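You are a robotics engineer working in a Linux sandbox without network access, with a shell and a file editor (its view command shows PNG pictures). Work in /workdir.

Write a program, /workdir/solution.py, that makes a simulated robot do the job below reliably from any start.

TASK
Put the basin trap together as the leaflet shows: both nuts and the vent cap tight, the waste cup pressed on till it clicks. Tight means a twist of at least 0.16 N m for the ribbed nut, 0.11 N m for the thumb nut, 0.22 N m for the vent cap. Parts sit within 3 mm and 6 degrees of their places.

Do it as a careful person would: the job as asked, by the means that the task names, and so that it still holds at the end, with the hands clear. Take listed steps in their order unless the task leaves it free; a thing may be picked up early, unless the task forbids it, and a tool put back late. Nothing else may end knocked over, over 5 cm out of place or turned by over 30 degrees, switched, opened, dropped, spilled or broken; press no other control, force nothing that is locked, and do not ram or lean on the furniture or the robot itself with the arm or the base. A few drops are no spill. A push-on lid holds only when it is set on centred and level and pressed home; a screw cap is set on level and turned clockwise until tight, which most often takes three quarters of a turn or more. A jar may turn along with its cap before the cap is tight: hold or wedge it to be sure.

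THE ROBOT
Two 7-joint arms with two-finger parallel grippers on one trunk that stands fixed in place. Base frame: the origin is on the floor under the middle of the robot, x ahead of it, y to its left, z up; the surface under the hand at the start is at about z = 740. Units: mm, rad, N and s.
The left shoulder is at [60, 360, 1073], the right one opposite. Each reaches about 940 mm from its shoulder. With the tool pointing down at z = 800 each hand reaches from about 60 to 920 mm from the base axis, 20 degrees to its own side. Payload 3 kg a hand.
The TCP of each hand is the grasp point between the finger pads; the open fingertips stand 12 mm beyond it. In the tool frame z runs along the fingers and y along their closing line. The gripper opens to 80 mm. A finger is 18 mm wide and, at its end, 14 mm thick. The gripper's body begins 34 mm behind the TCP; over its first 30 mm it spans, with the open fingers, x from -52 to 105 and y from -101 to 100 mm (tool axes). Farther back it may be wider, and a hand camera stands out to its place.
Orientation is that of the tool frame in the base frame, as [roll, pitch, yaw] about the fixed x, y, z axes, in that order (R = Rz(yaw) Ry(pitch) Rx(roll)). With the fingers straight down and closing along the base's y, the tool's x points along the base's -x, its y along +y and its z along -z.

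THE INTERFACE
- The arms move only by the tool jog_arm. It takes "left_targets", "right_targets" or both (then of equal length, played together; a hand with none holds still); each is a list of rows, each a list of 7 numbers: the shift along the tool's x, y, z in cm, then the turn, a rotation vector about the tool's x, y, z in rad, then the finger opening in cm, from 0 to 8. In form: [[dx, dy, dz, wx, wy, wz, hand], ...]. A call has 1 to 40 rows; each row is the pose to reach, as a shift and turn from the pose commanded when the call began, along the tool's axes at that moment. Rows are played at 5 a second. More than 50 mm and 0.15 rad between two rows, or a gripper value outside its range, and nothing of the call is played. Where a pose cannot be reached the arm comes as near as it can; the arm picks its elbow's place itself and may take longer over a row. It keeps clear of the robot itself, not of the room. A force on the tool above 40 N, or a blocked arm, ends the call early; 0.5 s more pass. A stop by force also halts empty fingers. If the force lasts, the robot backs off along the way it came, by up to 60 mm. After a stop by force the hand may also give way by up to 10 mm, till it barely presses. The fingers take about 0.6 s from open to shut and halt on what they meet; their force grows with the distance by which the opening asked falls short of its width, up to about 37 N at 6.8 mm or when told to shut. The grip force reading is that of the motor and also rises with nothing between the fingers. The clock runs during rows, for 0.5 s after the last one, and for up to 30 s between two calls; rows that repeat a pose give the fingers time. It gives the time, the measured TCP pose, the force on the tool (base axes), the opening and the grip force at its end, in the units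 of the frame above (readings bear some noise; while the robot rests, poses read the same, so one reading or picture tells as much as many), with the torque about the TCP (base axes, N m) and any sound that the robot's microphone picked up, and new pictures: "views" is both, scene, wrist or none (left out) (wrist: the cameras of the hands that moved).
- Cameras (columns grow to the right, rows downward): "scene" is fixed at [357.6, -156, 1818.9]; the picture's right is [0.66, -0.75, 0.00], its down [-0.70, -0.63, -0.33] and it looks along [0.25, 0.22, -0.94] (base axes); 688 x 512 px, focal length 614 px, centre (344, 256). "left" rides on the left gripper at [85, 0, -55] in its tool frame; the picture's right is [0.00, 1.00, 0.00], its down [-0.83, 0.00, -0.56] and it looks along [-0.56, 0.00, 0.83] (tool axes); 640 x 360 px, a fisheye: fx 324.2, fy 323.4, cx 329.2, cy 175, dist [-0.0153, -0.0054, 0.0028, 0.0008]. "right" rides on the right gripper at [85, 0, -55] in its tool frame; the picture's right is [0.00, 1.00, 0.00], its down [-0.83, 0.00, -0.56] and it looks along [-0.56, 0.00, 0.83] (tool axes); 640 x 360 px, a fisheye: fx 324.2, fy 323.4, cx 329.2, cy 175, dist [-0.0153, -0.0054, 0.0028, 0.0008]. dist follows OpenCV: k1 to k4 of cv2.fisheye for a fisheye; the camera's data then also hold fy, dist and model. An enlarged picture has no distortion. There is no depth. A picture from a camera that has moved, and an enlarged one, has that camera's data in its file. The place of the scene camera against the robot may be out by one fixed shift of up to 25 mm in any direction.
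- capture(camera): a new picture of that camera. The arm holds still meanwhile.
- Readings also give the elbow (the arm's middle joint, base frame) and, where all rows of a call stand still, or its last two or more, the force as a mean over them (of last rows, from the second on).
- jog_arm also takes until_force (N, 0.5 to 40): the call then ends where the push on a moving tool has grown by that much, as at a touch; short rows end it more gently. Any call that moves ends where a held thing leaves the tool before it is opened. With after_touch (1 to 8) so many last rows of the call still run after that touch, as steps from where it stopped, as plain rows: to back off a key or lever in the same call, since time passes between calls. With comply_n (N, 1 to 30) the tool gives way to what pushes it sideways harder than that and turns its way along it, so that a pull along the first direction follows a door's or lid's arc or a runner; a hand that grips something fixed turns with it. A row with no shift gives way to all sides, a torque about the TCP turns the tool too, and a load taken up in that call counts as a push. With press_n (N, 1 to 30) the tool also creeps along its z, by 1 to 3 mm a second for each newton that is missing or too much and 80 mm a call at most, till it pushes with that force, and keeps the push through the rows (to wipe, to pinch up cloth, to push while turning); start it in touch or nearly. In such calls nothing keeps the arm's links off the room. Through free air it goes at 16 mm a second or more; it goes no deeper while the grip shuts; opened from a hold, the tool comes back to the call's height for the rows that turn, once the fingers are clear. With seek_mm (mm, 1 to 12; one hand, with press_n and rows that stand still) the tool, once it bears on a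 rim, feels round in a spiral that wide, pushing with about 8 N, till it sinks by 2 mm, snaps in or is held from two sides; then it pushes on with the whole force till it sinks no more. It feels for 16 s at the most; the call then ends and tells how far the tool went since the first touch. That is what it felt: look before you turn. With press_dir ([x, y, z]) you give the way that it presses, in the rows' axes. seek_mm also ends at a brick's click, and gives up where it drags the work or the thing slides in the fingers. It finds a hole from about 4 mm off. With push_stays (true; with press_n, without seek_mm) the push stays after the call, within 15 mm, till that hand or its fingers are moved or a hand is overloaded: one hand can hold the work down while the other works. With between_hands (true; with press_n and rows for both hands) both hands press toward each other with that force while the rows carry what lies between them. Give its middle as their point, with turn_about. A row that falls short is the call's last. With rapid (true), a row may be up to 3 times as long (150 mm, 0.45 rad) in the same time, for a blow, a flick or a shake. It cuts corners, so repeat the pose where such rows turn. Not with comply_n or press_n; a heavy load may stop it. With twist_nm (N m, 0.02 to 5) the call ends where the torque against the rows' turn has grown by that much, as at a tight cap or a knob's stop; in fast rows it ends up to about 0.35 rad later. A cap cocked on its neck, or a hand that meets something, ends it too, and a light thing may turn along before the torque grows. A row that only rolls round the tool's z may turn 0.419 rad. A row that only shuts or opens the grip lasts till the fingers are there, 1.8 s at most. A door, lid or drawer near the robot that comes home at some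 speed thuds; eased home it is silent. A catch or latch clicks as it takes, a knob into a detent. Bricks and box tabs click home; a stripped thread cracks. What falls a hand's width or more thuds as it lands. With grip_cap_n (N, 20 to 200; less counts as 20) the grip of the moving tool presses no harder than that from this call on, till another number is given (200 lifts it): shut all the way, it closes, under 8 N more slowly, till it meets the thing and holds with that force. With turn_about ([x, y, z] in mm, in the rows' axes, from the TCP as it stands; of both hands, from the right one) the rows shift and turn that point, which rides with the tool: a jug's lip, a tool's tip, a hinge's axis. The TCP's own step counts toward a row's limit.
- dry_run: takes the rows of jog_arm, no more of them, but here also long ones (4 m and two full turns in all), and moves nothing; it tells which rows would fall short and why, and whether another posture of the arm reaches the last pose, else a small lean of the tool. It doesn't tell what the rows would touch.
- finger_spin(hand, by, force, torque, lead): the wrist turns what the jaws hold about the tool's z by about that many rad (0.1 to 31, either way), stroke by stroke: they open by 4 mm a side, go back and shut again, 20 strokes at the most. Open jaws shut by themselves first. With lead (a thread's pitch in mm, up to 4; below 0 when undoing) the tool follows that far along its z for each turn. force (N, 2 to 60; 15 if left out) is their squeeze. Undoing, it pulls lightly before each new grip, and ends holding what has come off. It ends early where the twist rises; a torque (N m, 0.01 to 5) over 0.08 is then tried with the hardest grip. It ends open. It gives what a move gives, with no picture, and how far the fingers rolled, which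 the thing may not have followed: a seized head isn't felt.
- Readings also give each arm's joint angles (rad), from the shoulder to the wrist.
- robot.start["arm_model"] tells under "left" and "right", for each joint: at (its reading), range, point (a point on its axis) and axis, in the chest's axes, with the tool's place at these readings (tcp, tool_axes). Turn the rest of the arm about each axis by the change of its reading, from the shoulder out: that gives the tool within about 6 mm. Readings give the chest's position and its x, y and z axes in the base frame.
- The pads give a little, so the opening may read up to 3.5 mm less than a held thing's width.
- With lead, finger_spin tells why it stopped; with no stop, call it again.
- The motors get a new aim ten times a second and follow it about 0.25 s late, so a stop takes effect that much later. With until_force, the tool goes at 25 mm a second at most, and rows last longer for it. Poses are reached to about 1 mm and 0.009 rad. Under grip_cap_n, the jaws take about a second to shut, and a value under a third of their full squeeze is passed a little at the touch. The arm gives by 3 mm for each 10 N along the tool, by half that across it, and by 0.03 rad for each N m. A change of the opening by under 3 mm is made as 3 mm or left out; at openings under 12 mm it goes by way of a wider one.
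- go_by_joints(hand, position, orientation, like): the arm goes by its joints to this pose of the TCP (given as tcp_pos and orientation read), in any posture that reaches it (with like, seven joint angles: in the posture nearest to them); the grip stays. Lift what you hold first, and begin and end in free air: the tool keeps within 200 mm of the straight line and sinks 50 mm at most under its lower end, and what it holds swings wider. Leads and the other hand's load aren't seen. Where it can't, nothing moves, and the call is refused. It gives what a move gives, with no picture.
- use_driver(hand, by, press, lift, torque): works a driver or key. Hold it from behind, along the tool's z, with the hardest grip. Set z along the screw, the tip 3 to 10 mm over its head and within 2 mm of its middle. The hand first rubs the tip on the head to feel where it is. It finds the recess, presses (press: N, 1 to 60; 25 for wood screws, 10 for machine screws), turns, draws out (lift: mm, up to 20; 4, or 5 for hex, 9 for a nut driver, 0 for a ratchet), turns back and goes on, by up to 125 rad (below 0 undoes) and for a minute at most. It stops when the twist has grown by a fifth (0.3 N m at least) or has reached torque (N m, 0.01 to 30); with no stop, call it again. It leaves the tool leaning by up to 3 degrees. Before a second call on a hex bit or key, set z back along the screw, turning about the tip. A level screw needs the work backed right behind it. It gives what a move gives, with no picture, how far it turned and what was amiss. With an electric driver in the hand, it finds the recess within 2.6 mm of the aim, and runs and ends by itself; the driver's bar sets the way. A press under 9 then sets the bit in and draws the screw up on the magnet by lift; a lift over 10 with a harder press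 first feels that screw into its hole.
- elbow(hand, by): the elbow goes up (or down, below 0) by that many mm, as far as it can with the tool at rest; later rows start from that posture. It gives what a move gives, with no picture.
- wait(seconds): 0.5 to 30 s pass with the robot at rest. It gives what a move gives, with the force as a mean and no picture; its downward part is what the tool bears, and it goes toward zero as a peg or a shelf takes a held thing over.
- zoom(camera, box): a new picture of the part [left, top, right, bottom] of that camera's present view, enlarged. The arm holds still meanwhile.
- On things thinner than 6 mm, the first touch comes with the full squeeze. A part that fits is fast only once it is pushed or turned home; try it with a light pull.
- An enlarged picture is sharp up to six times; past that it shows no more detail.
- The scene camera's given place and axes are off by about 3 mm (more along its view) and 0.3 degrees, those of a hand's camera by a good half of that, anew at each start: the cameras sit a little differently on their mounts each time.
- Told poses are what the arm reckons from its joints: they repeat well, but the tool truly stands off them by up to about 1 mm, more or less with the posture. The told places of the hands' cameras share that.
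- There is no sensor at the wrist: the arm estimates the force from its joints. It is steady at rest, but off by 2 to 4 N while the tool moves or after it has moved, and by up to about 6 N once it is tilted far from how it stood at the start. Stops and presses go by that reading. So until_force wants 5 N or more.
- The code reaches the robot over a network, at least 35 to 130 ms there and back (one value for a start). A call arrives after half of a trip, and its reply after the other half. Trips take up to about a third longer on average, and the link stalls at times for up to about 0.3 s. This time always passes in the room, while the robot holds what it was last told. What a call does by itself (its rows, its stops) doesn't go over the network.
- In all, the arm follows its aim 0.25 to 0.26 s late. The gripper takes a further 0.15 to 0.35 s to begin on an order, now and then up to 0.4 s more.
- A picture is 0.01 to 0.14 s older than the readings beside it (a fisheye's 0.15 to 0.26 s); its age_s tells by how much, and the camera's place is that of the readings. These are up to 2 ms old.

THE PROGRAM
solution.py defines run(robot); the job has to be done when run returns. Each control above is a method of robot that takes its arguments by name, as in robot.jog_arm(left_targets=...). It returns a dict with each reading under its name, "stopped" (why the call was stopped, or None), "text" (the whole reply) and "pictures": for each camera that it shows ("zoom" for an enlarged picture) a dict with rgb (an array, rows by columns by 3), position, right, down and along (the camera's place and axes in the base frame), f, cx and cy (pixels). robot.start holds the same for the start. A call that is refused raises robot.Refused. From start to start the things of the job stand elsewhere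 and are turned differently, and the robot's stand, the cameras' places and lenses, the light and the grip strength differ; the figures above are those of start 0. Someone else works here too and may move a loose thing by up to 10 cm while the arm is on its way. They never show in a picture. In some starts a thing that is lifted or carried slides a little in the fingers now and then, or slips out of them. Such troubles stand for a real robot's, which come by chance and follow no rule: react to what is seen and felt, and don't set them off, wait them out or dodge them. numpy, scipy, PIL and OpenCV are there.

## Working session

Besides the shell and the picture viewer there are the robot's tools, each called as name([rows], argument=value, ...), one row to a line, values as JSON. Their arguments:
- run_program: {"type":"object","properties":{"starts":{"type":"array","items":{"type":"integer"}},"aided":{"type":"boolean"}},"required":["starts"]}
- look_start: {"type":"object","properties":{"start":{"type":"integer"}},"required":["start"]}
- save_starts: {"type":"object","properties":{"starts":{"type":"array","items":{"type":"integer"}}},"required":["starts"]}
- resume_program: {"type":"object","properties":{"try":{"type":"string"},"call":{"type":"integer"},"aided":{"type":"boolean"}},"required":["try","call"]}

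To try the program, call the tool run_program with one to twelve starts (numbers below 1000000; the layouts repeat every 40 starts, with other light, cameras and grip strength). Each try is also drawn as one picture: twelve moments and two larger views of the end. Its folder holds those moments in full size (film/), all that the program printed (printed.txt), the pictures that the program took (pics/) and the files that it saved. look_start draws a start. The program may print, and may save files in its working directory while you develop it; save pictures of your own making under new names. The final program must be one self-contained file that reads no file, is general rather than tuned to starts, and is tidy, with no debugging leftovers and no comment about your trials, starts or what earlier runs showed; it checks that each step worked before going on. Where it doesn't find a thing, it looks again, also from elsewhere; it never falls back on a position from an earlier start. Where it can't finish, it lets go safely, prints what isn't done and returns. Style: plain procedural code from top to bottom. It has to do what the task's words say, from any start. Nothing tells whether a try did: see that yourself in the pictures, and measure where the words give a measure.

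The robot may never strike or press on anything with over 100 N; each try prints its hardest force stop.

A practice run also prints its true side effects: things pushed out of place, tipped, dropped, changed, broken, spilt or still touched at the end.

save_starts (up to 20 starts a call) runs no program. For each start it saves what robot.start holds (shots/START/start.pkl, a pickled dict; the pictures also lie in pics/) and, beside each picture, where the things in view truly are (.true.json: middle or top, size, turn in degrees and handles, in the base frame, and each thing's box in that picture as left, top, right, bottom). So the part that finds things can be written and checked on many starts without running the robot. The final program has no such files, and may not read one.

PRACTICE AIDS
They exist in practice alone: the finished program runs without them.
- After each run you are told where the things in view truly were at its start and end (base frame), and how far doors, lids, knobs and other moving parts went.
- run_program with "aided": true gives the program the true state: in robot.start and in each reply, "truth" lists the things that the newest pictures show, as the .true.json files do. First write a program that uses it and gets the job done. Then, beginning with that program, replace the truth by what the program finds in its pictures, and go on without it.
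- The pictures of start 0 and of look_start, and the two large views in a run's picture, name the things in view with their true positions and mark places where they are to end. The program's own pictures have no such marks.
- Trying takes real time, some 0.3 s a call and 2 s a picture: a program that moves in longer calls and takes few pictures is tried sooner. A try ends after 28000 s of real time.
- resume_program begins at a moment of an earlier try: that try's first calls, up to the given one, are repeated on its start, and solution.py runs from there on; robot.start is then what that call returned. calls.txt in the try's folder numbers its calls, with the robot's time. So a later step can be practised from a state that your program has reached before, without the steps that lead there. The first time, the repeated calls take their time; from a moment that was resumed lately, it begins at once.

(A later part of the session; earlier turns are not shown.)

```bash
cd /workdir; cat src/70_take*
```

```text
# ---------------------------------------------------------------- taking and putting down

LEANS = np.linspace(-1.5, 0.8, 24)


def wall_span(name):
    """From where to where, as radii, a pair of flat pads holds a ring's wall."""
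    return np.sqrt(BORE[name] ** 2 - 64), RADIUS[name]


def grip_width(name, axis, closing):
    """How wide a part, or a ring's wall, is between pads that close along this line."""
    if name in RINGS or upright(axis):
        return GRIP[name][1]
    skew = abs(axis @ closing)
    square = np.sqrt(1.0001 - skew ** 2)
    return min(2 * RADIUS[name] * square + HEIGHT[name] * skew, (2 * RADIUS[name] + 24 * skew) / square)


def open_for(name, axis=UP, closing=None):
    """How far the jaws stand open to go round a part or a ring's wall."""
    if name in RINGS:
        return np.ptp(wall_span(name)) + (9 if upright(axis) else 14)
    return min(grip_width(name, axis, closing) + (15 if upright(axis) else 22), 80)


def on_neck(name, foot):
    rim = PARTS[STEPS[name].neck][0]
    return np.linalg.norm((foot - rim)[:2]) < 25 and foot[2] > rim[2] - 45


def neck_and_parts(name):
    """The neck of a part and all parts that go on it."""
    return [STEPS[name].neck] + [other for other in STEPS if STEPS[other].neck == STEPS[name].neck]


def grip_place(name, foot, axis, axes, aside=0.0, lift=0.0):
    """Where the tool holds a part when it has these axes.

    A tilted ring is taken at the higher of two sides; where it has caught on a neck, the fingertips stay over that."""
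    pointing, closing = axes[:, 2], axes[:, 1]
    lowest, caught = FINGERTIP * -pointing[2] + 9 * np.hypot(*pointing[:2]), on_neck(name, foot)
    if name in RINGS:
        side = closing if upright(axis) or closing[:2] @ axis[:2] < 0 else -closing
        foot = foot + unit(side - axis * (side @ axis)) * np.mean(wall_span(name))
    if upright(axis):
        return foot + axis * GRIP[name][0] + UP * (lowest + lift) + (aside * axes[:, 0] - 4 * pointing) * [1, 1, 0]
    if name in RINGS:
        at = foot - pointing * (GRIP[name][0] + FINGERTIP)
        return at + UP * caught * max(PARTS[STEPS[name].neck][0][2] + STEPS[name].set_on + 2.5 + lowest - at[2], 0)
    at, z = foot + axis * WAIST[name] - 3 * pointing, hull_points(name, foot, axis)[:, 2]
    return np.r_[at[:2], max(at[2], z.min() + 1.5 + lift + lowest, z.max() - 30)]


def grips(hand, name, foot, axis, parts, leans, shift=(0, 0), skew=0.0):
    """The choices of gripping a part that lies among these other parts: so many mm aside and higher than is best,
    and so far askew of a part that has fallen over."""
    yaws = easy_yaw(hand, foot) + np.linspace(-2.5, 2.5, 51 if len(leans) == 1 else 31)
    if on_its_side(axis) and (name not in RINGS or on_neck(name, foot)):
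        yaws = np.arctan2(axis[1], axis[0]) + np.array([0, np.pi]) + np.pi / 2 * (name in RINGS) + skew
    frames = np.array([tool_axes(yaw, lean) for lean in leans for yaw in yaws])
    if grip_width(name, axis, frames[0][:, 1]) > 70:
        return []
    if name in RINGS and not upright(axis) and not on_neck(name, foot):
        frames = np.vstack([swing(UP, unit(axis * share + UP * (1 - share))) @ frames for share in np.linspace(0, 1, 5)])
    ats = np.array([grip_place(name, foot, axis, axes, *shift) for axes in frames])
    field, floor = heights(parts, [name]), min(ground(foot), hull_points(name, foot, axis)[:, 2].min() + 3)
    if on_neck(name, foot):
        field, floor = heights(parts, neck_and_parts(name)), TABLE
        field[field < PARTS[STEPS[name].neck][0][2] + 1] = TABLE
    merits = ease(hand, ats, frames, tool_points(open_for(name, axis, frames[0][:, 1]) + 4), field, floor)
    merits -= 6 * (1 - share_in_view(hand, ats + UP * 30, frames, hull_points(name, foot, axis)[::7], field))
    if name in RINGS:
        merits -= 15 * (1 + frames[..., 2] @ axis)
    else:
        merits -= 4 * np.abs(frames[:, 2, 0]) + abs(shift[0]) / 2 + min(shift[1] / 2, 3)
    behind = ((hull_points(name, foot, axis) - ats[:, None]) @ frames)[..., 2].min(1) < 2.5 - PALM
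    return [Pose(hand, *choice) for choice in zip(ats[~behind], frames[~behind], merits[~behind])]


def any_grips(name, parts):
    """All grips that the hands can get on a part when the parts lie as given; the easiest come last."""
    (foot, axis), few = parts[name], (-0.6, -0.4, -0.2, 0, 0.2, 0.4)
    if on_neck(name, foot):
        ways = [([0], (0, 0))]
    elif name in RINGS:
        ways = [(few, (0, 0))]
    elif upright(axis):
        ways = [(LEANS, (0, 0)), *[(few + (-0.1, 0.1), (aside, 4)) for aside in (-6, -3, 0, 3, 6)]]
    else:
        ways = [(LEANS, (0, 0)), *[([0], (0, 12))] * (RADIUS[name] > 15)]
        ways += [(few, (0, 0), skew) for skew in np.radians(range(-75, 91, 15)) if skew and on_its_side(axis)]
    choices = [grip for hand in ARMS for way in ways for grip in grips(hand, name, foot, axis, parts, *way)]
    return sorted((grip for grip in choices if grip.ease >= 0), key=lambda grip: grip.ease)


def over_neck(hand, name, parts, side=1):
    """The choices of holding a part where it is set on. A ring is held at this side of it, tipped at first and then level.

    An arm is stretched to its last few millimetres only where the other one would be, too."""
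    rim, field = PARTS[STEPS[name].neck][0], heights(parts, neck_and_parts(name))
    at = rim + UP * (STEPS[name].set_on + GRIP[name][0] + FINGERTIP + 8 * (name in RINGS))
    spare = min(max(within_reach(each, at, tool_axes(0))[1] for each in ARMS) - 6, 7)
    if name not in RINGS:
        return poses_over(hand, at, tool_points(open_for(name)), field, rim[2], spare)
    aside = side * np.mean(wall_span(name))
    poses = poses_over(hand, at, tool_points(40), field, rim[2], spare, aside)
    frames = np.array([pose.axes for pose in poses]) @ turn([-side * HOOK[name], 0, 0])
    tipped = ease(hand, at + aside * frames[..., 1], frames, tool_points(40), field, rim[2], spare)
    return [pose._replace(ease=min(pose.ease, other)) for pose, other in zip(poses, tipped)]


def straight_grip(name, foot, axis, parts):
    """The easiest grip from straight above by a hand that also gets to the part's neck, if the part can be set on so."""
    options = []
    for hand in ARMS:
        there = easiest(over_neck(hand, name, parts))
        if there and (upright(axis) or name in RINGS):
            options += [grip._replace(ease=min(grip.ease, there.ease) + 0.3 * max(grip.ease, there.ease))
                        for grip in grips(hand, name, foot, axis, parts, [0]) if grip.ease >= 0]
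    return easiest(options)


def hold_of(name, foot, axis, at, axes):
    """How a part would sit in the tool. The pads turn a ring's wall square to them."""
    holds = {'name': name, 'foot': (foot - at) @ axes, 'axis': axis @ axes, 'width': grip_width(name, axis, axes[:, 1])}
    if name in RINGS and not upright(axis):
        holds['foot'] = np.array([0, np.copysign(np.mean(wall_span(name)), holds['foot'][1]), FINGERTIP + GRIP[name][0]])
        holds['axis'] = unit(holds['axis'] * [1, 0, 1] - 0.05 * UP)
    return holds


def aim_at(robot, name, grip):
    """Looks at a part from over a grip, and gives the grip as it suits the part's true place."""
    foot, axis = PARTS[name]
    fit = measure(robot, grip.hand, name, foot, axis, sideways=9, depth=1.5, tilt=0 if level(axis) else 0.2, above=-99)
    if fit.share < 0.62:
        raise forget(name)
    yaw = turn(UP * (np.arctan2(*fit.axis[1::-1]) - np.arctan2(*axis[1::-1])) * on_its_side(axis))
    middle, eye = middle_of(name, foot, axis), hand_camera(grip.hand)['position']
    sight = middle_of(name, fit.foot, fit.axis) - eye
    seen = eye + sight * (middle[2] - eye[2]) / sight[2]
    PARTS[name] = seen + yaw @ (foot - middle), yaw @ axis
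    return grip._replace(at=seen + yaw @ (grip.at - middle), axes=yaw @ grip.axes)


def take(robot, name, grip):
    """Grips a part and lifts it."""
    hand, arm, axis = grip.hand, ARMS[grip.hand], PARTS[name][1]
    over = max(hull_points(name, *PARTS[name])[:, 2].max() + FINGERTIP + 18 - grip.at[2], 25)
    opening = open_for(name, axis, grip.axes[:, 1])
    travel(robot, hand, grip.at + UP * over, grip.axes, opening)
    _, at, axes, _ = aim_at(robot, name, grip)
    move(robot, hand, at + UP * (over - 12), axes, rest=1)
    if name in RINGS:
        stopped = move(robot, hand, at - UP * 5, axes, step=4, until_force=5)
        touched = arm['at'][2] + GRIP[name][0] - at[2] if stopped else 0
        at = at + UP * touched
        clear = touched < 3.5 and not move(robot, hand, at, axes, rest=2)
    else:
        move(robot, hand, at, axes, step=5, rest=2, until_force=8)
        clear = arm['at'][2] < at[2] + 2.5
    if clear:
        move(robot, hand, at, axes, 0, rest=4, grip_cap_n=20 if name in RINGS else 200)
    gripped = abs(arm['width'] - GRIP[name][1]) < 2.6 if name in RINGS or upright(axis) else arm['width'] > 4
    if not (clear and gripped):
        move(robot, hand, opening=opening, rest=3)
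        move(robot, hand, at + UP * over, axes, step=8)
        raise forget(name)
    arm['holds'] = dict(hold_of(name, *PARTS.pop(name), arm['at'], arm['axes']), width=arm['width'])
    if move(robot, hand, at + UP * 25, axes, step=8, until_force=15 if on_neck(name, at) else None):
        LAST_SEEN[name] = at
        let_go(robot, hand, over)
        raise Trouble(f'the {TITLE[name]} is stuck')


def check_load(robot, hand):
    """Measures how a part sits in the fingers."""
    arm, holds = ARMS[hand], ARMS[hand]['holds']
    for reach, tilt in ((3, 0.12), (10, 0.5)):
        fit = measure(robot, hand, holds['name'], *load_pose(hand), sideways=reach, depth=reach, tilt=tilt)
        if fit.share > 0.65:
            holds.update(foot=(fit.foot - arm['at']) @ arm['axes'], axis=fit.axis @ arm['axes'])
            return
    raise Trouble(f"the {TITLE[holds['name']]} is not to be made out in the fingers")


def loosen(robot, hand):
    """Opens the jaws by only as much as frees a thin ring, and rubs it off the inner finger, where it may cling.

    On a neck the hand goes from side to side for that, on the table down."""
    arm = ARMS[hand]
    at, axes, foot = arm['aim'], arm['axes'], load_pose(hand)[0]
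    name, arm['holds'] = arm['holds']['name'], None
    move(robot, hand, at, axes, GRIP[name][1] + 3.6, rest=6)
    if on_neck(name, foot):
        follow(robot, hand, [(at + axes[:, 0] * 1.3 * side, axes) for side in (1, 1, -1, -1, 1, 1, -1, -1, 0)])
    else:
        move(robot, hand, at - UP * 6, axes, step=2, until_force=6)


def let_go(robot, hand, rise):
    """Opens the jaws a little and draws the hand up by so many mm. A finger inside the gasket keeps off the cup's stud."""
    arm, holds = ARMS[hand], ARMS[hand]['holds']
    at, axes, name = arm['at'], arm['axes'], holds and holds['name']
    if HOOK.get(name):
        loosen(robot, hand)
    arm['holds'] = None
    move(robot, hand, at, axes, RELEASE.get(name, arm['width'] + 13), rest=6)
    if name == 'gasket':
        at = at - axes[:, 1] * np.sign(holds['foot'][1])
        move(robot, hand, at, axes)
    move(robot, hand, at + UP * rise, axes, step=8)


def room_on_table(field):
    """For each cell, how far it is to the table's edge or to anything that stands on it."""
    table = cv2.morphologyEx(BARE.astype(np.uint8), cv2.MORPH_CLOSE, np.ones((25, 25), np.uint8)) > 0
    free = table & (field <= TABLE)
    return cv2.distanceTransform(np.pad(free, 1).astype(np.uint8), cv2.DIST_L2, 3)[1:-1, 1:-1] * CELL


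def free_spots(name, near):
    """Places on the bare table with room for a part and the fingers round it; the nearest and handiest come first."""
    room_round = room_on_table(heights(PARTS, [name]))[::10, ::10]
    wide = room_round > RADIUS[name] + 40
    spots, rim = GRID[::10, ::10][wide], PARTS[STEPS[name].neck][0]
    cost = (np.linalg.norm(spots - near[:2], axis=1) + 2 * np.linalg.norm(spots - rim[:2] + [150, 0], axis=1)
            - 3 * np.minimum(room_round[wide], 110))
    return [np.r_[spot, TABLE] for spot in spots[np.argsort(cost)]]


def landing(holds, lean):
    """For a held part that is put down at this lean: the height of the tool over the table, and how badly it turns out."""
    name, axes = holds['name'], tool_axes(0, lean)
    part = (hull_points(name, holds['foot'], holds['axis']) @ axes[2]).min()
    height = max(-part, FINGERTIP * np.cos(lean) + 9 * abs(np.sin(lean)) + 1, 6 - (HAND @ axes[2]).min())
    tilt = round(np.degrees(tilt_of(axes @ holds['axis'])))
    rests = RESTS[name][np.clip([tilt, tilt - 8, tilt + 8], 0, 180)]
    return height, 30 * rests.max() + 12 * abs(np.radians(tilt) - rests[0]) + 1.5 * (height + part) + abs(lean)


def stand(hand, holds, spot, lean):
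    """The best pose at this lean in which a hand puts a part on a spot.

    A part that stays on its side is laid with its top toward the robot, where the hand can lean furthest over it."""
    frames = np.array([tool_axes(easy_yaw(hand, spot) + yaw, lean) for yaw in np.linspace(-2.4, 2.4, 17)])
    ats = spot + UP * landing(holds, lean)[0] - frames @ middle_of(holds['name'], holds['foot'], holds['axis']) * [1, 1, 0]
    merits = ease(hand, ats + UP, frames, tool_points(holds['width'] + 15, holds), heights(PARTS, [holds['name']]), TABLE)
    merits += (merits >= 0) * 8 * (1 - (frames @ holds['axis'])[:, 0])
    return easiest(Pose(hand, *choice) for choice in zip(ats, frames, merits))


def put_down(robot, down):
    """Puts the part that a hand holds on the table."""
    arm, name = ARMS[down.hand], ARMS[down.hand]['holds']['name']
    travel(robot, down.hand, down.at + UP * 20, down.axes)
    move(robot, down.hand, down.at - UP * 5, down.axes, step=4, until_force=6)
    foot, axis = load_pose(down.hand)
    let_go(robot, down.hand, max(hull_points(name, foot, axis)[:, 2].max() + 30 - arm['at'][2], 25))
    PARTS[name] = np.r_[foot[:2], TABLE], UP
    if tilt_of(axis) > 0.3:
        LAST_SEEN[name] = middle_of(name, foot, axis)


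def way_to_shove(name, parts):
    """A pose behind a fallen part's end, and the stroke from there that slides it to where it can be gripped; or None."""
    (foot, axis), field = parts[name], heights(parts, [name])
    middle, yaw, half = middle_of(name, foot, axis), np.arctan2(axis[1], axis[0]), HEIGHT[name] / 2
    frames = np.array([tool_axes(yaw + side * np.pi / 2, lean) for side in (-1, 1) for lean in np.arange(-3, 4) / 5] * 3)
    under = np.r_[middle[:2], TABLE + 3] + UP * (FINGERTIP * -frames[:, 2, 2:] + 9 * np.abs(frames[:, 2, :1]))
    under += np.repeat([0, -0.7, 0.7], 14)[:, None] * RADIUS[name] * leaning(np.pi / 2, yaw + np.pi / 2)
    for length in range(40, 281, 40) if on_its_side(axis) else ():
        for way in (leaning(np.pi / 2, yaw), -leaning(np.pi / 2, yaw)):
            ats, steps = under - way * (half + 32), np.arange(0, length + 1, 20)[:, None] * way
            there = (grip for hand in ARMS for grip in grips(hand, name, foot + way * (length - 25), axis, parts, LEANS))
            if room_on_table(field)[cells_of(middle + half * way + steps)].min() > 5 and easiest(there):
                merits = {hand: np.min([ease(hand, ats + step, frames, tool_points(0), field, TABLE) for step in steps], 0)
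                          for hand in ARMS}
                pose = easiest(Pose(hand, *choice) for hand in ARMS for choice in zip(ats, frames, merits[hand]))
                if pose:
                    return pose, steps[-1]


def shove(robot, name):
    """Slides a fallen part lengthwise with the back of a finger. Tells whether a way to do so was found."""
    way = way_to_shove(name, PARTS)
    if way:
        (hand, at, axes, _), stroke = way
        travel(robot, hand, at + UP * 20, axes, 0)
        if not move(robot, hand, at, axes, step=5, until_force=8):
            move(robot, hand, at + stroke, axes, step=4, until_force=10)
        PARTS[name] = PARTS[name][0] + (ARMS[hand]['at'] - at) * [1, 1, 0], PARTS[name][1]
        LAST_SEEN[name] = middle_of(name, *PARTS[name])
        move(robot, hand, ARMS[hand]['at'] + 10 * (UP - unit(stroke)), axes, step=5)
    return bool(way)


def push_leaflet(robot, place):
    """Makes room at a place just before the leaflet: slides the nearer end of it back a little, but only once."""
    middle, yaw = FIXTURES['leaflet']
    x, y, _ = (place - middle) @ turn(UP * yaw)
    if 'leaflet' in PUSHED or x < -230 or abs(y) > 280:
        return False
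    ways = [(placed('leaflet', [-118, np.copysign(end, y), 40]), tool_axes(yaw + skew, lean))
            for end in (190, 170) for skew in (-0.5, 0, 0.5) for lean in (0.2, 0.35, 0.5)]
    (ats, frames), push, poses = (np.array(column) for column in zip(*ways)), turn(UP * yaw) @ [78, 0, 0], []
    for hand in ARMS:
        before = ease(hand, ats, frames, tool_points(0), heights(PARTS), TABLE)
        after = ease(hand, ats + push, frames, tool_points(0), heights(PARTS, ['leaflet']), TABLE)
        poses += [Pose(hand, *choice) for choice in zip(ats, frames, np.minimum(before, after))]
    pose = easiest(poses)
    if not pose:
        return False
    travel(robot, pose.hand, pose.at, pose.axes, 0)
    PUSHED.append('leaflet')
    move(robot, pose.hand, pose.at + push, pose.axes, step=4, until_force=12)
    move(robot, pose.hand, pose.at, pose.axes, step=10)
    views = look_at(robot, placed('leaflet', [(-96, -170, 0), (-96, 170, 0)])[:, :2].tolist())
    FIXTURES['leaflet'] = find_fixture(views, 'leaflet', np.linalg.norm(GRID - middle[:2], axis=-1) < 60)[:2]
    return True


def ways_to_bring(name):
    """Grips on a part, each with a lean at which to put it down, and what that costs; the cheapest come first."""
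    best = {(grip.hand, *np.round(PARTS[name][1] @ grip.axes, 2)): grip for grip in any_grips(name, PARTS)}
    ways = []
    for grip in best.values():
        holds = hold_of(name, *PARTS[name], grip.at, grip.axes)
        askew = abs(holds['axis'][1])
        leans = LEANS if askew < 0.1 else [-np.arcsin(grip.axes[2, 0])]
        for cost, lean in sorted((landing(holds, lean)[1], lean) for lean in leans)[:2]:
            ways.append((cost + 8 * askew - grip.ease / 2, grip, holds, lean))
    return sorted(ways, key=lambda way: way[0])


def cost_of_next_round(name, spot, axis):
    """How badly the next round turns out at best, for a part that is let go on this spot with this axis."""
    axis = leaning(RESTS[name][round(np.degrees(tilt_of(axis)))], np.arctan2(axis[1], axis[0]))
    if name in RINGS or not on_its_side(axis):
        return 0
    foot = laid(name, spot, axis)
    choices = [grip for hand in ARMS for grip in grips(hand, name, foot, axis, PARTS, LEANS[::2]) if grip.ease >= 0]
    holds = [hold_of(name, foot, axis, grip.at, grip.axes) for grip in choices]
    return min((landing(hold, lean)[1] for hold in holds for lean in LEANS[::3]), default=80)


def bring(robot, name, later):
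    """Puts a part more upright if it has fallen, and on a spot where it can be taken from straight above,
    also once the parts stand as in later. Tells whether a way to do so was found."""
    ways, plans = ways_to_bring(name), []
    handy = (spot for spot in free_spots(name, PARTS[name][0])[:60] if straight_grip(name, spot, UP, later))
    spots = [spot for _, spot in zip(range(8), handy)] if ways else []
    for cost, grip, holds, lean in ways[:60]:
        for k, spot in enumerate(spots):
            down = stand(grip.hand, holds, spot, lean)
            if down:
                more = cost_of_next_round(name, spot, down.axes @ holds['axis'])
                plans.append((cost + k - down.ease / 2 + more / 2, grip, spot, lean, down))
        if len(plans) > (0 if upright(PARTS[name][1]) else 60):
            break
    if plans:
        cost, grip, spot, lean, down = min(plans, key=lambda plan: plan[0])
        take(robot, name, grip)
        put_down(robot, stand(grip.hand, ARMS[grip.hand]['holds'], spot, lean) or down)
    return bool(plans)


def make_room(robot, name):
    """Moves a part that no hand can grip, or else a neighbour that is in the way, or the leaflet. Tells whether it did."""
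    middle, rest = middle_of(name, *PARTS[name]), dict(PARTS)
    if shove(robot, name):
        return True
    gaps = {other: np.linalg.norm(PARTS[other][0] - middle) for other in STEPS
            if other in PARTS and other not in (name, *MOUNTED)}
    for other in sorted((other for other in gaps if gaps[other] < 140 + HEIGHT[name]), key=gaps.get):
        del rest[other]
        if (any_grips(name, rest) or way_to_shove(name, rest)) and bring(robot, other, PARTS):
            return True
    return push_leaflet(robot, middle)


def get_at(robot, name, later):
    """The grip on a part from straight above that is open once the parts stand as in later.

    A part that has fallen or stands badly is first put right."""
    for _ in range(7):
        if name in LAST_SEEN:
            search(robot, name)
        grip = straight_grip(name, *PARTS[name], {**PARTS, **later})
        if grip:
            return grip
        if not (bring(robot, name, {**PARTS, **later}) or make_room(robot, name)):
            LAST_SEEN[name] = middle_of(name, *PARTS[name])
            break
    raise Trouble(f'no hand gets at the {TITLE[name]}')


def clear_away(robot):
    """Puts whatever a hand still holds on the table."""
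    for hand, arm in ARMS.items():
        if arm['holds']:
            lean = min(LEANS, key=lambda lean: landing(arm['holds'], lean)[1])
            downs = (stand(hand, arm['holds'], spot, lean) for spot in free_spots(arm['holds']['name'], arm['at'])[:60])
            down = next(filter(None, downs), None)
            if not down:
                raise Trouble(f"there is no room to put the {TITLE[arm['holds']['name']]} down")
            put_down(robot, down)
```

```bash
cd /workdir; cat src/80_mount*; cat dev/log.py; cat dev/rs.sh dev/mk.sh; cat dev/util.py
```

```text
# ---------------------------------------------------------------- putting together

def home_of(name):
    return PARTS[STEPS[name].neck][0] + UP * STEPS[name].home


def sits(name):
    """Tells whether a part is on its neck at least as far as the hand brings it."""
    (foot, axis), step = PARTS[name], STEPS[name]
    off, tilt = foot - PARTS[step.neck][0], tilt_of(axis)
    centred = np.hypot(*off[:2]) < (8 if name == 'gasket' else 4.5)
    return centred and (tilt < 0.3 or name in RINGS) and off[2] + RADIUS[name] * np.sin(tilt) < step.set_on + 3


def set_on(robot, hand, name):
    """Lowers the part that a hand holds onto its neck, as far as it goes without force, and lets go of it."""
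    arm, step, hook = ARMS[hand], STEPS[name], HOOK.get(name, 0)
    rim, guide = PARTS[step.neck][0], PARTS[step.guide][0]
    aim = np.r_[guide[:2], rim[2] + step.clear]
    axes = max(over_neck(hand, name, PARTS, -np.sign(arm['holds']['foot'][1])), key=lambda pose: pose.ease).axes
    far = unit(axes @ arm['holds']['foot'] * [1, 1, 0]) * (hook > 0)
    wanted = unit(UP + far * hook)
    axes = swing(axes @ arm['holds']['axis'], wanted) @ axes
    travel(robot, hand, aim + UP * 40 - axes @ arm['holds']['foot'], axes)
    for nudge in ((0, 0, 0), (0, 0, 0), (1.2, 0, 0), (-1.2, 0, 0), (0, 1.2, 0), (0, -1.2, 0)):
        check_load(robot, hand)
        if angle_between(load_pose(hand)[1], wanted) > 0.04:
            axes = swing(load_pose(hand)[1], wanted) @ arm['axes']
            if tilt_of(-axes[:, 2]) > 0.35:
                raise Trouble(f'the {TITLE[name]} has tipped in the fingers')
            move(robot, hand, aim + UP * 40 - axes @ arm['holds']['foot'], axes, rest=3)
        fit = measure(robot, hand, step.guide, guide, depth=0.3, above=HEIGHT[step.guide] - 25)
        if fit.share > 0.65:
            aim[:2] = fit.foot[:2]
        at = aim + axes @ (nudge - arm['holds']['foot'])
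        move(robot, hand, at + UP * (3 + 20 * hook) + 2 * far, axes, step=10, rest=2)
        if hook:
            move(robot, hand, at + UP * 0.3 + 2 * far, axes, step=2, rest=1)
            move(robot, hand, at + UP * 0.3 - 0.5 * far, axes, rest=1)
        move(robot, hand, at + UP * (step.set_on - step.clear - 2) - 0.5 * far, axes, step=4, until_force=6)
        if load_pose(hand)[0][2] < rim[2] + step.set_on + 1.8:
            break
        move(robot, hand, at + UP * 40, axes, step=10, rest=3)
    else:
        raise Trouble(f'the {TITLE[name]} does not go on')
    if hook:
        back, tip = swing(wanted, unit(UP + far * hook / 4)), arm['at'] + axes[:, 2] * FINGERTIP + 3 * far
        move(robot, hand, tip + back @ (arm['at'] - tip) - UP * 0.5, back @ axes, rest=1)
    if name in ('nut', 'cap'):
        spin(robot, hand, name, 3, lead=THREADS[name][1])
    let_go(robot, hand, 35)
    PARTS[name] = np.r_[aim[:2], rim[2] + step.set_on], UP


def press_down(robot, hand, name, yaw, opening, face, force):
    """Presses with both fingertips on a part's face, which lies so far over its foot."""
    step = STEPS[name]
    at = np.r_[PARTS[step.guide][0][:2], home_of(name)[2] + face + FINGERTIP]
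    over, axes = at + UP * (step.clear - step.home + HEIGHT[name] - face + 8), tool_axes(easy_yaw(hand, at) + yaw)
    travel(robot, hand, over, axes)
    move(robot, hand, over, axes, opening, rest=4)
    move(robot, hand, at - UP * (1 + 0.6 * force), axes, step=3, until_force=force)
    move(robot, hand, over, axes, step=10)


def centre_gasket(robot, hand, yaw):
    """Closes the jaws round the cup's flange, which pushes a gasket that lies off its middle back over it."""
    at = np.r_[PARTS['cup'][0][:2], home_of('gasket')[2] + FINGERTIP - 1]
    axes = tool_axes(easy_yaw(hand, at) + yaw)
    travel(robot, hand, at + UP * 45, axes, 80)
    if not move(robot, hand, at, axes, step=5, rest=2, until_force=6):
        move(robot, hand, at, axes, 2 * RADIUS['gasket'] + 1, rest=5)
        move(robot, hand, at, axes, 70, rest=4)
    move(robot, hand, at + UP * 45, axes, step=10)


def settle_ring(robot, hand, name):
    """Pushes down a ring that has jammed on its neck: from two directions, both slanting to the way it is tilted."""
    foot, axis = PARTS[name]
    first = (np.arctan2(axis[1], axis[0]) + np.pi / 4 - easy_yaw(hand, foot)) % (np.pi / 2)
    for yaw in (first, first - np.pi / 2) if name == 'gasket' else ():
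        centre_gasket(robot, hand, yaw)
    for yaw in (first - np.pi / 2, first):
        press_down(robot, hand, name, yaw, 2 * BORE[name] + 2, HEIGHT[name], 6)


def nearest_view(name):
    """The pose over a part's place for the hand that is nearer to it, of those that get there."""
    home = home_of(name)
    poses = viewpoints(name, home).values()
    if not poses:
        raise Trouble(f'no hand gets over the place of the {TITLE[name]}')
    return min(poses, key=lambda pose: np.linalg.norm(ARMS[pose.hand]['at'] - home))


def in_place(robot, name):
    """Tells whether a part sits where it belongs, and if so notes it as mounted."""
    home, (hand, at, axes, _) = home_of(name), nearest_view(name)
    travel(robot, hand, at, axes, 80)
    picture = close_up(robot, hand, hull_points(name, home, UP, HEIGHT[name] - 35), 8)
    fits = [fit_part(picture, name, home, UP, 5, 5, tilt, HEIGHT[name] - 35, stack_under(name, home)) for tilt in (0, 0.15)]
    fit = max(fits, key=lambda fit: fit.support)
    top = home + UP * HEIGHT[name]
    sight = unit(fit.foot + fit.axis * HEIGHT[name] - picture['position'])
    seen = picture['position'] + sight * (top[2] - picture['position'][2]) / sight[2]
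    good = (fit.share > 0.62 and colour_share(picture, ARMS[hand]['table tint'], name, fit) > 0.3
            and np.linalg.norm(seen - top) < 2.6 and abs(fit.foot[2] - home[2]) < 4 and tilt_of(fit.axis) < 0.07)
    if good:
        PARTS[name] = seen - UP * HEIGHT[name], UP
        MOUNTED.append(name)
    return good


def spin(robot, hand, name, by, **lead):
    """Turns a part clockwise by so many rad, or till the twist is well over what counts as tight. Tells whether it is."""
    reply = note(robot.finger_spin(hand=hand, by=by, force=25, torque=THREADS[name][0], **lead))
    ARMS[hand].update(holds=None, opening=ARMS[hand]['width'])
    return 'twist' in (reply['stopped'] or '')


def screw_tight(robot, hand, name):
    """Screws down a part that sits on its thread. The pipe keeps the palm from following the ribbed nut down."""
    arm, foot = ARMS[hand], PARTS[name][0]
    axes = tool_axes(easy_yaw(hand, foot))
    at = grip_place(name, foot, UP, axes) - UP * 8 * (name == 'nut')
    over = np.r_[at[:2], PARTS[STEPS[name].neck][0][2] + max(STEPS[name].clear + 8, STEPS[name].set_on + HEIGHT[name]) + 22]
    travel(robot, hand, over, axes, open_for(name))
    if not move(robot, hand, at + UP * 9, axes, step=4, until_force=6):
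        move(robot, hand, at, axes, step=1.5, rest=2, until_force=5)
    move(robot, hand, opening=0, rest=4, grip_cap_n=200)
    lead = {} if name == 'nut' else {'lead': THREADS[name][1]}
    tight = abs(arm['width'] - GRIP[name][1]) < 3 and any(spin(robot, hand, name, 20, **lead) for _ in range(9))
    move(robot, hand, opening=max(arm['width'], open_for(name)), rest=3)
    move(robot, hand, over, step=10)
    if not tight:
        raise forget(name)


def side_holds(hand, other):
    """Ways for a hand to come at the waste cup from the side while the other one works over it: path, axes and joints.

    They are sought from postures picked at random, so another call may find more."""
    cup = PARTS['cup'][0] + UP * 17.5
    frames = np.repeat([tool_axes(yaw, lean) for lean in (1.5, 1.3) for yaw in np.radians(np.arange(-120, 25, 6))], 40, 0)
    low, high = ARMS[hand]['model']['range'].T
    joints = CHANCE.uniform(low + 0.3, high - 0.3, (len(frames), 7))
    over = cup[None] + UP * 55, tool_axes(easy_yaw(other, cup))[None]
    working = arm_points(other, elbow_up(other, *over)[0], np.zeros((0, 3)))[0, ::20] + UP * 30
    field, merit, path = heights(PARTS, neck_and_parts('cup')), 0.7 + frames[:, 2, 2], []
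    for back, up in ((2, 0), (70, 0), (70, 90), (70, 180), (70, 250)):
        ats = cup - back * frames[..., 2] + UP * up
        joints, leeway = solve_joints(hand, ats, frames, joints)
        kept = room(arm_points(hand, joints, tool_points(60)), field, TABLE)
        merit = np.minimum(merit, np.minimum(leeway, 0.1 + kept / 20 - (kept < 3)))
        if not path:
            links = chain(hand, joints)[0]
            links = links[:, 3:4] + np.linspace(0, 1, 5)[:, None] * (links[:, 4:5] - links[:, 3:4])
            merit = np.minimum(merit, np.linalg.norm(links[:, :, None] - working, axis=3).min((1, 2)) / 150 - 0.8)
            merit = np.minimum(merit, links[:, 0, 1] * np.sign(ARMS[hand]['shoulder'][1]) / 300 - 0.4)
        good = merit > 0.1
        frames, joints, merit, path = frames[good], joints[good], merit[good], [each[good] for each in path + [ats]]
        if not good.any():
            return []
    near = np.linalg.norm(joints - ARMS[hand]['joints'], axis=1)
    return [([ats[k] for ats in path], frames[k], joints[k]) for k in np.argsort(0.03 * near - merit)[:6]]


def share_out_hands():
    """The hand that is to turn the thumb nut, the one that is to hold the waste cup, and some ways for it to do so."""
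    for hand, holder in (('right', 'left'), ('left', 'right')):
        ways = []
        for _ in range(10 if easiest(over_neck(hand, 'thumb', PARTS)) else 0):
            ways += side_holds(holder, hand)
            if len(ways) > 3:
                break
        if ways:
            return hand, holder, ways
    raise Trouble('the waste cup can not be held')


def hold_cup(robot, hand, ways):
    """Takes the waste cup from the side, so that it can't turn."""
    arm = ARMS[hand]
    for path, axes, joints in ways:
        if go_by_joints(robot, hand, path[-1], axes, joints):
            break
    else:
        raise Trouble(f'the {hand} hand finds no way to the waste cup')
    arm['steadies'] = path, axes
    stopped = move(robot, hand, path[1], axes, 62, step=20, rest=2)
    stopped = stopped or move(robot, hand, path[0], axes, step=5, rest=2, until_force=8)
    if np.linalg.norm(arm['at'] - path[0]) > 3:
        raise Trouble(f'the {hand} hand does not get at the waste cup ({stopped or "out of reach"})')
    move(robot, hand, path[0], axes, 0, rest=5, grip_cap_n=200)
    if abs(arm['width'] - 40) > 3:
        raise Trouble(f'the {hand} hand has no hold on the waste cup')


def leave_cup(robot, hand):
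    arm = ARMS[hand]
    path, axes = arm.pop('steadies')
    move(robot, hand, opening=62, rest=5)
    move(robot, hand, np.r_[path[1][:2], max(arm['at'][2], path[1][2])], axes, step=10)
    move(robot, hand, path[-1], axes, step=20)
    at, axes = resting_pose(hand)
    joints = elbow_up(hand, at[None], axes[None])[0][0]
    if not any(go_by_joints(robot, hand, at + shift, axes, joints) for shift in ([0, 0, 60], [100, 0, 60], [200, 0, 100])):
        raise Trouble(f'the {hand} hand finds no way back')


def screw_thumb_nut(robot):
    """The cup and its pipe turn freely, so one hand holds the cup while the other turns the nut."""
    hand, holder, ways = share_out_hands()
    for each in ARMS:
        park(robot, each)
    try:
        hold_cup(robot, holder, ways)
        screw_tight(robot, hand, 'thumb')
    finally:
        park(robot, hand)
        if 'steadies' in ARMS[holder]:
            leave_cup(robot, holder)


def finish(robot, name):
    """Screws or presses home a part that sits on its neck, if it needs that. Tells whether it is then in its place."""
    hand = nearest_view(name).hand
    if name == 'thumb':
        screw_thumb_nut(robot)
    elif name in THREADS:
        screw_tight(robot, hand, name)
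    elif name == 'cup':
        for force in (30, 36, 40):
            if not CLICKS:
                press_down(robot, hand, name, 0, 43.5, 39.2, force)
    return (name != 'cup' or CLICKS) and in_place(robot, name)


def mount(robot, name):
    """Does one step of the leaflet, or what is left of it."""
    if name in LAST_SEEN:
        search(robot, name)
    if sits(name):
        if name in RINGS:
            settle_ring(robot, nearest_view(name).hand, name)
        if finish(robot, name):
            return
        LAST_SEEN[name] = PARTS[name][0]
    grip = get_at(robot, name, {})
    take(robot, name, grip)
    CLICKS.clear()
    set_on(robot, grip.hand, name)
    if not finish(robot, name):
        raise forget(name)


def make_handy(robot, name):
    """Moves a part that could not be taken from straight above once those before it are mounted."""
    get_at(robot, name, {other: (home_of(other), UP) for other in steps_before(name)})


def persist(robot, tries, job, *args):
    """Does a job with empty hands, trying again after a trouble. Tells whether it got done."""
    for _ in range(tries):
        try:
            clear_away(robot)
            job(robot, *args)
            return True
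        except (Trouble, robot.Refused) as trouble:
            print(f'Trouble: {trouble}.')
    return False


def run(robot):
    read_start(robot)
    if (persist(robot, 3, survey) and all(persist(robot, 3, calibrate, hand) for hand in ARMS)
            and persist(robot, 3, measure_necks)):
        for name in STEPS:
            if name not in LAST_SEEN:
                persist(robot, 3, make_handy, name)
        for name in STEPS:
            if not persist(robot, 8, mount, name):
                break
    for hand in ARMS:
        persist(robot, 2, park, hand)
    left = [TITLE[name] for name in STEPS if name not in MOUNTED]
    print('Not mounted: ' + ', '.join(left) if left else 'The trap is put together.')


# ---- development only
import pickle as _pk, time as _tm, sys as _sys, traceback as _tb
np.set_printoptions(suppress=True,linewidth=250,precision=2)
_N={'inlet pipe':'pipe','blue washer':'washer','red ring':'ring','valve seat':'seat','valve float':'float','black gasket':'gasket','strainer':'strainer','drain cover':'cover','ribbed nut':'nut','vent cap':'cap','waste cup':'cup','thumb nut':'thumb'}
_calls=open('calls.pkl','wb'); _said=set(); _T={}; _c=[0,0,0.0]; _f=open('log.txt','w')
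def _log(*a): print('[%d t%.0f]'%(_c[0],_c[2]),*a,file=_f); _f.flush()
def _who():
    fr=_sys._getframe(2); n=[]
    while fr and len(n)<2:
        x=fr.f_code.co_name
        if x not in('follow','move','pass_over','close_up','measure','call','<lambda>','fit_part','wrapped','<listcomp>','<genexpr>'): n.append(x)
        fr=fr.f_back
    return '<'.join(n)
class _Spy:
    def __init__(s,r): s.r=r; s.start=r.start; s.Refused=r.Refused
    def __getattr__(s,name):
        fn=getattr(s.r,name)
        def call(**k):
            try: r=fn(**k)
            except s.r.Refused as e: _log(name,'REFUSED',e); raise
            _c[0]+=1; _c[2]=r.get('time_s',_c[2])
            for t in r.get('truth',[]) or []:
                if t['name'] in _N:
                    n=_N[t['name']]; old=_T.get(n); _T[n]=(_c[0],t)
                    if old and n in MOUNTED and n in THREADS and t['yaw']!=old[1]['yaw']: _log('YAW',n,old[1]['yaw'],'->',t['yaw'])
            if name in('zoom','capture'): return r
            _pk.dump((_c[0],name,_who(),k,{a:b for a,b in r.items() if a not in('pictures','truth','text')}),_calls); _calls.flush()
            h=k.get('hand') or ('left' if 'left_targets' in k else 'right')
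            extra=[l[:160] for l in r['text'].split('\n') if not l.startswith(('left_','right_','chest','time_s','stops so far','left joints','right joints','truth'))]
            extra=['TOUCH' if 'changed by as much' in e else e for e in extra if not e.startswith('stops so far') and not('leant' in e and e in _said)]; _said.update(extra)
            opts={a:b for a,b in k.items() if a in('until_force','by','lead','torque','press_n')}
            if extra or opts or name!='jog_arm' or 'travel' not in _who():
                _log(_who(),name if name!='jog_arm' else '',h[0],np.array(r[h+'_tcp_pos']),'w',r[h+'_width'],'F',np.array(r[h+'_ft_force']),opts or '',extra or '')
            return r
        return call
def overlay(pic,name,foot,axis,above=-12,stack=(),text=''):
    im=pic['rgb'].copy(); Fm=swing(UP,axis)
    if 'hidden' in pic: im[pic['hidden']>0]=im[pic['hidden']>0]//2+np.uint8([60,0,0])
    P,T,W=visible_edges(name,(pic['position']-foot)@Fm,above,stack)
    for (u,v),w in zip(project(pic,foot+P@Fm.T),W):
        if abs(u)<5000 and abs(v)<5000: cv2.circle(im,(int(round(u)),int(round(v))),2,(255,0,255) if w==1 else (0,255,255),-1)
    cv2.putText(im,text,(5,30),0,1,(255,255,0),2)
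    return im
_fit=fit_part
def fit_part(picture,name,foot,axis=UP,sideways=6.0,depth=4.0,tilt=0.0,above=-12,stack=()):
    out=_fit(picture,name,foot,axis,sideways,depth,tilt,above,stack); f,a,q,sup=out; _c[1]+=1; who=_who().split('<')[0]
    k=dict(depth=depth,tilt=tilt,above=above,stack=stack)
    cv2.imwrite('fit_%03d_%s.jpg'%(_c[1],name),overlay(picture,name,f,a,above,stack,'%d %s %s %.2f'%(_c[1],name,who,q))[...,::-1],[1,80])
    p={x:y for x,y in picture.items() if x!='edges'}; p['rgb']=cv2.imencode('.jpg',p['rgb'],[1,97,cv2.IMWRITE_JPEG_SAMPLING_FACTOR,cv2.IMWRITE_JPEG_SAMPLING_FACTOR_444])[1]; p['hidden']=cv2.imencode('.png',p['hidden'])[1]
    h=min(ARMS,key=lambda h:np.linalg.norm(ARMS[h]['at']-picture['position'])); R=ARMS[h]['axes']
    tr=_T.get(name); tr=tr[1] if tr and tr[0]==_c[0] else None
    _pk.dump(dict(pic=p,name=name,foot=foot,axis=axis,sideways=sideways,k=k,out=tuple(out),who=who,tint=ARMS[h].get('table tint'),true=tr),open('fit_%03d_%s.pkl'%(_c[1],name),'wb'))
    col=''
    if name in STEPS and 'table tint' in ARMS[h] and 'inlet' in PARTS: col='col %.2f'%colour_share(picture,ARMS[h]['table tint'],name,out)
    _log('  FIT',_c[1],who,name,f,'d(tool)',np.round((f-foot)@R,1),'tilt',np.round(np.degrees(a@R)[:2],1),'up %.0f'%np.degrees(tilt_of(a)),'share %.2f sup %.0f'%(q,sup),col,' true %s tilt %s'%(tr['centre'],tr['tilt']) if tr else '')
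    return out
_as_view=as_view; _v=[0]
def as_view(picture,at,axes,width):
    _v[0]+=1; p=dict(picture,rgb=cv2.imencode('.png',picture['rgb'])[1]); _pk.dump((p,at,axes,width),open('view_%03d.pkl'%_v[0],'wb'))
    cv2.imwrite('view_%03d.jpg'%_v[0],picture['rgb'][...,::-1]); return _as_view(picture,at,axes,width)
def _state(): return _pk.dumps(dict(ARMS=ARMS,FIXTURES=FIXTURES,PARTS=PARTS,LAST_SEEN=LAST_SEEN,MOUNTED=MOUNTED,BARE=np.packbits(BARE)))
def _wrap(name,after=None):
    fn=globals()[name]
    def wrapped(*a,**k):
        tag=' '.join(x for x in a if isinstance(x,str))
        if name not in('clear_away','find_parts','make_handy'): _log('==',name,tag)
        if name in('mount','screw_thumb_nut','bring'): open('state_%d.pkl'%_c[0],'wb').write(_state())
        try: r=fn(*a,**k)
        except Trouble as t: _log('!! TROUBLE in',name,t); raise
        if after: _log('  ->',after(r,*a))
        return r
    globals()[name]=wrapped
_wrap('mount'); _wrap('make_handy'); _wrap('bring',lambda r,*a:r); _wrap('search',lambda r,robot,n:PARTS[n]); _wrap('in_place',lambda r,*a:bool(r)); _wrap('clear_away'); _wrap('screw_thumb_nut')
_wrap('calibrate',lambda r,robot,h:ARMS[h]['lens_shift'])
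_wrap('survey',lambda r,*a:{n:(p[0][:2].round().tolist(),round(float(p[1]),2)) for n,p in FIXTURES.items()})
_wrap('find_parts',lambda r,*a:' '.join('%s%s%.2f%s'%(n,v[0].round().astype(int).tolist(),v[2],'' if v[1][2]>.99 else ' axis %s'%v[1]) for n,v in r.items()))
_run=run
def run(robot):
    t=_tm.time()
    try: _run(_Spy(robot))
    except Exception: _log(_tb.format_exc()); raise
    _log('END mounted',len(MOUNTED),'real %.0f s cpu %.0f s'%(_tm.time()-t,_tm.process_time()))
#!/bin/bash
# dev/rs.sh TRY CALL [TRY CALL ...] < extra : dev build with those states inlined; extra defines run() and calls restore(robot)
cd /workdir
python3 - "$@" > /tmp/extra.py <<'PY'
import sys,base64,zlib
a=sys.argv[1:]
b=[(int(c),base64.b64encode(zlib.compress(open('/workdir/runs/%s/state_%s.pkl'%(t,c),'rb').read())).decode()) for t,c in zip(a[::2],a[1::2])]
print('''
def restore(robot):
    import pickle,base64,zlib
    all_=[(c,pickle.loads(zlib.decompress(base64.b64decode(b)))) for c,b in %r]
    c,s=min(all_,key=lambda cs:sum(np.linalg.norm(cs[1]['ARMS'][h]['at']-robot.start[h+'_tcp_pos']) for h in ARMS if h+'_tcp_pos' in robot.start))
    for h in ARMS: ARMS[h].update(s['ARMS'][h])
    FIXTURES.update(s['FIXTURES']); PARTS.update(s['PARTS']); LAST_SEEN.update(s['LAST_SEEN']); MOUNTED.extend(s['MOUNTED'])
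    BARE[:]=np.unpackbits(s['BARE'])[:BARE.size].reshape(BARE.shape)>0
    [ARMS[h].setdefault('aim',ARMS[h]['at']) for h in ARMS]; note(robot.start); _c[0]=c
'''%b)
PY
cat >> /tmp/extra.py
dev/mk.sh /tmp/extra.py
#!/bin/bash
# dev build: src + logging (+ extra file given as argument); 'final' = src only
cd /workdir
if [ "$1" = final ]; then cat src/*.py > solution.py; else cat src/*.py $1 dev/log.py > solution.py; fi
python3 -m py_compile solution.py && python3 dev/lint.py
import json, numpy as np, glob, os
from PIL import Image
def load(path):
    path=path.replace('.png','').replace('.json','')
    d=json.load(open(path+'.json'))
    d={k:(np.array(v) if isinstance(v,list) else v) for k,v in d.items()}
    d['rgb']=np.array(Image.open(path+'.png').convert('RGB'))
    return d
def montage(ims,out,cols,size=None):
    import cv2
    if size: ims=[cv2.resize(i,(size,int(i.shape[0]*size/i.shape[1])),interpolation=cv2.INTER_AREA) for i in ims]
    h=max(i.shape[0] for i in ims); w=max(i.shape[1] for i in ims)
    S=np.zeros((h*((len(ims)+cols-1)//cols),w*min(cols,len(ims)),3),np.uint8)
    for k,i in enumerate(ims): S[(k//cols)*h:(k//cols)*h+i.shape[0],(k%cols)*w:(k%cols)*w+i.shape[1]]=i if i.ndim==3 else i[...,None]
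    Image.fromarray(S).save(out)
def lib(upto='99'):
    ns={}
    for f in sorted(glob.glob('/workdir/src/*.py')):
        if os.path.basename(f)[:2]<=upto: exec(compile(open(f).read(),f,'exec'),ns)
    return ns
def sdata(i):
    import pickle, cv2
    d=pickle.load(open('/workdir/data/survey_%d.pkl'%i,'rb'))
    for p in d['pics']: p['rgb']=cv2.imdecode(p['rgb'],1)
    return d
NAMES={'inlet pipe':'pipe','blue washer':'washer','red ring':'ring','valve seat':'seat','valve float':'float','black gasket':'gasket','strainer':'strainer','drain cover':'cover','ribbed nut':'nut','vent cap':'cap','waste cup':'cup','thumb nut':'thumb','ribbed board':'board','leaflet':'leaflet'}
def state(path):
    """the library with a saved state loaded"""
    import pickle, types
    L=lib(); s=pickle.load(open(glob.glob('/workdir/runs/'+path)[0],'rb'))
    for h in L['ARMS']: L['ARMS'][h].update(s['ARMS'][h])
    for k in ('FIXTURES','PARTS','LAST_SEEN'): L[k].update(s[k])
    L['MOUNTED'].extend(s['MOUNTED']); B=L['BARE']; B[:]=np.unpackbits(s['BARE'])[:B.size].reshape(B.shape)>0
    np.set_printoptions(suppress=True,precision=2,linewidth=200)
    return L
```

```bash
cd /workdir; ls runs/050_start288 | grep -v fit_ | head -60; python3 dev/dig.py 050_start288 | grep -v examine | tail -40; grep -n "examine" runs/050_start288/log.txt | tail -12
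```

```text
calls.pkl
calls.txt
film
film.png
log.txt
pics
printed.txt
solution.py
state_115.pkl
state_141.pkl
state_164.pkl
state_183.pkl
state_200.pkl
state_225.pkl
state_249.pkl
state_257.pkl
state_266.pkl
state_298.pkl
state_308.pkl
state_318.pkl
state_328.pkl
state_360.pkl
state_369.pkl
state_54.pkl
state_65.pkl
state_78.pkl
state_94.pkl
view_001.jpg
view_001.pkl
view_002.jpg
view_002.pkl
view_003.jpg
view_003.pkl
view_004.jpg
view_004.pkl
view_005.jpg
view_005.pkl
view_006.jpg
view_006.pkl
view_007.jpg
view_007.pkl
view_008.jpg
view_008.pkl
view_009.jpg
view_009.pkl
view_010.jpg
view_010.pkl
view_011.jpg
view_011.pkl
view_012.jpg
view_012.pkl
view_013.jpg
view_013.pkl
view_014.jpg
view_014.pkl
view_015.jpg
view_015.pkl
view_016.jpg
view_016.pkl
view_017.jpg
[286 t782] raise_elbow<park elbow l [ 349.7  428.3 1123.3] w 80.0 F [-0.3  0.1 -0.2] {'by': 200} ['left hand out of reach, approached as far as the arm can: row 1']
[298 t812] == bring gasket
[298 t812]   -> False
[298 t812] !! TROUBLE in mount no hand gets at the black gasket
[298 t812] == search gasket
[305 t828] raise_elbow<travel elbow l [ 721.   141.5 1099.4] w 80.0 F [-0.8 -1.1  0.2] {'by': 200} ['left hand out of reach, approached as far as the arm can: row 1']
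[308 t834] == bring gasket
[308 t834]   -> False
[308 t834] !! TROUBLE in mount no hand gets at the black gasket
[308 t834] == search gasket
[315 t850] raise_elbow<travel elbow l [ 720.9  140.4 1100. ] w 80.0 F [ 0.7 -1.7 -1.4] {'by': 200} ['left hand out of reach, approached as far as the arm can: row 1']
[318 t855] == bring gasket
[318 t855]   -> False
[318 t855] !! TROUBLE in mount no hand gets at the black gasket
[318 t855] == search gasket
[325 t871] raise_elbow<travel elbow l [ 721.3  141.4 1100.3] w 80.0 F [-0.8 -0.3 -1.4] {'by': 200} ['left hand out of reach, approached as far as the arm can: row 1']
[328 t877] == bring gasket
[328 t877]   -> False
[328 t877] !! TROUBLE in mount no hand gets at the black gasket
[328 t877] == search gasket
[335 t893] raise_elbow<travel elbow l [ 721.1  142.2 1101.1] w 80.0 F [-0.9 -1.  -0.9] {'by': 200} ['left hand out of reach, approached as far as the arm can: row 1']
[359 t956] raise_elbow<travel elbow l [692.7 135.3 792.1] w 80.0 F [ 0.2 -0.7  0. ] {'by': 200} ['left hand out of reach, approached as far as the arm can: row 1']
[360 t956] !! TROUBLE in search the black gasket is not to be seen
[360 t956] !! TROUBLE in mount the black gasket is not to be seen
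[360 t956] == search gasket
[369 t976] == bring gasket
[369 t976]   -> False
[369 t976] !! TROUBLE in mount no hand gets at the black gasket
[372 t987] raise_elbow<park elbow l [ 349.6  429.3 1123. ] w 80.0 F [-1.5 -1.4 -0.3] {'by': 200} ['left hand out of reach, approached as far as the arm can: row 1']
[372 t987] END mounted 8 real 881 s cpu 87 s
Trouble: the black gasket slipped out of the fingers.
Trouble: no hand gets at the black gasket.
Trouble: no hand gets at the black gasket.
Trouble: no hand gets at the black gasket.
Trouble: no hand gets at the black gasket.
Trouble: no hand gets at the black gasket.
Trouble: the black gasket is not to be seen.
Trouble: no hand gets at the black gasket.
Not mounted: black gasket, strainer, thumb nut, drain cover

238:[308 t834]   FIT 59 examine gasket [693.39 138.46 746.38] d(tool) [-5.6  0.3 -6.4] tilt [ 0.2 -0.2] up 0 share 0.37 sup -59 col 0.67  true [687.0, 133.0, 753.0] tilt 20
239:[308 t834]   FIT 60 examine gasket [688.33 134.02 748.85] d(tool) [ 1.1  1.3 -8.8] tilt [17.2 10.3] up 20 share 0.90 sup 73 col 0.90  true [687.0, 133.0, 753.0] tilt 20
248:[318 t855]   FIT 61 examine gasket [686.48 135.27 741.84] d(tool) [ 1.3  3.5 -1.8] tilt [0.3 0.2] up 0 share 0.47 sup -44 col 0.59  true [687.0, 133.0, 753.0] tilt 20
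249:[318 t855]   FIT 62 examine gasket [688.2  133.91 748.82] d(tool) [ 1.3  1.4 -8.8] tilt [17.  10.8] up 20 share 0.91 sup 76 col 0.90  true [687.0, 133.0, 753.0] tilt 20
258:[328 t877]   FIT 63 examine gasket [687.69 135.27 740.34] d(tool) [ 0.5  2.6 -0.3] tilt [-0.1 -0. ] up 0 share 0.48 sup -39 col 0.60  true [687.0, 133.0, 753.0] tilt 20
259:[328 t877]   FIT 64 examine gasket [688.47 133.91 748.6 ] d(tool) [ 1.   1.1 -8.6] tilt [16.6 10.1] up 20 share 0.80 sup 50 col 0.90  true [687.0, 133.0, 753.0] tilt 20
268:[338 t898]   FIT 65 examine gasket [687.72 135.41 740.47] d(tool) [ 0.4  2.6 -0.5] tilt [ 0.1 -0.1] up 0 share 0.47 sup -42 col 0.58  true [687.0, 133.0, 753.0] tilt 20
269:[338 t898]   FIT 66 examine gasket [689.35 134.55 747.62] d(tool) [ 0.   0.8 -7.6] tilt [18.8  8.1] up 21 share 0.67 sup 9 col 0.85  true [687.0, 133.0, 753.0] tilt 20
272:[360 t956]   FIT 67 examine gasket [687.16 132.64 746.11] d(tool) [ 2.1  1.9 -6.1] tilt [-0.2  0. ] up 0 share 0.46 sup -44 col 0.69  true [687.0, 133.0, 753.0] tilt 20
273:[360 t956]   FIT 68 examine gasket [688.78 133.44 748.16] d(tool) [ 0.4  1.2 -8.2] tilt [18.2  9.5] up 21 share 0.66 sup 15 col 0.89  true [687.0, 133.0, 753.0] tilt 20
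279:[369 t976]   FIT 69 examine gasket [687.95 135.45 740.23] d(tool) [ 0.2  2.5 -0.2] tilt [0. 0.] up 0 share 0.49 sup -40 col 0.58  true [687.0, 133.0, 753.0] tilt 20
280:[369 t976]   FIT 70 examine gasket [688.59 133.95 748.62] d(tool) [ 0.9  1.  -8.6] tilt [16.9 10.2] up 20 share 0.83 sup 56 col 0.90  true [687.0, 133.0, 753.0] tilt 20
```

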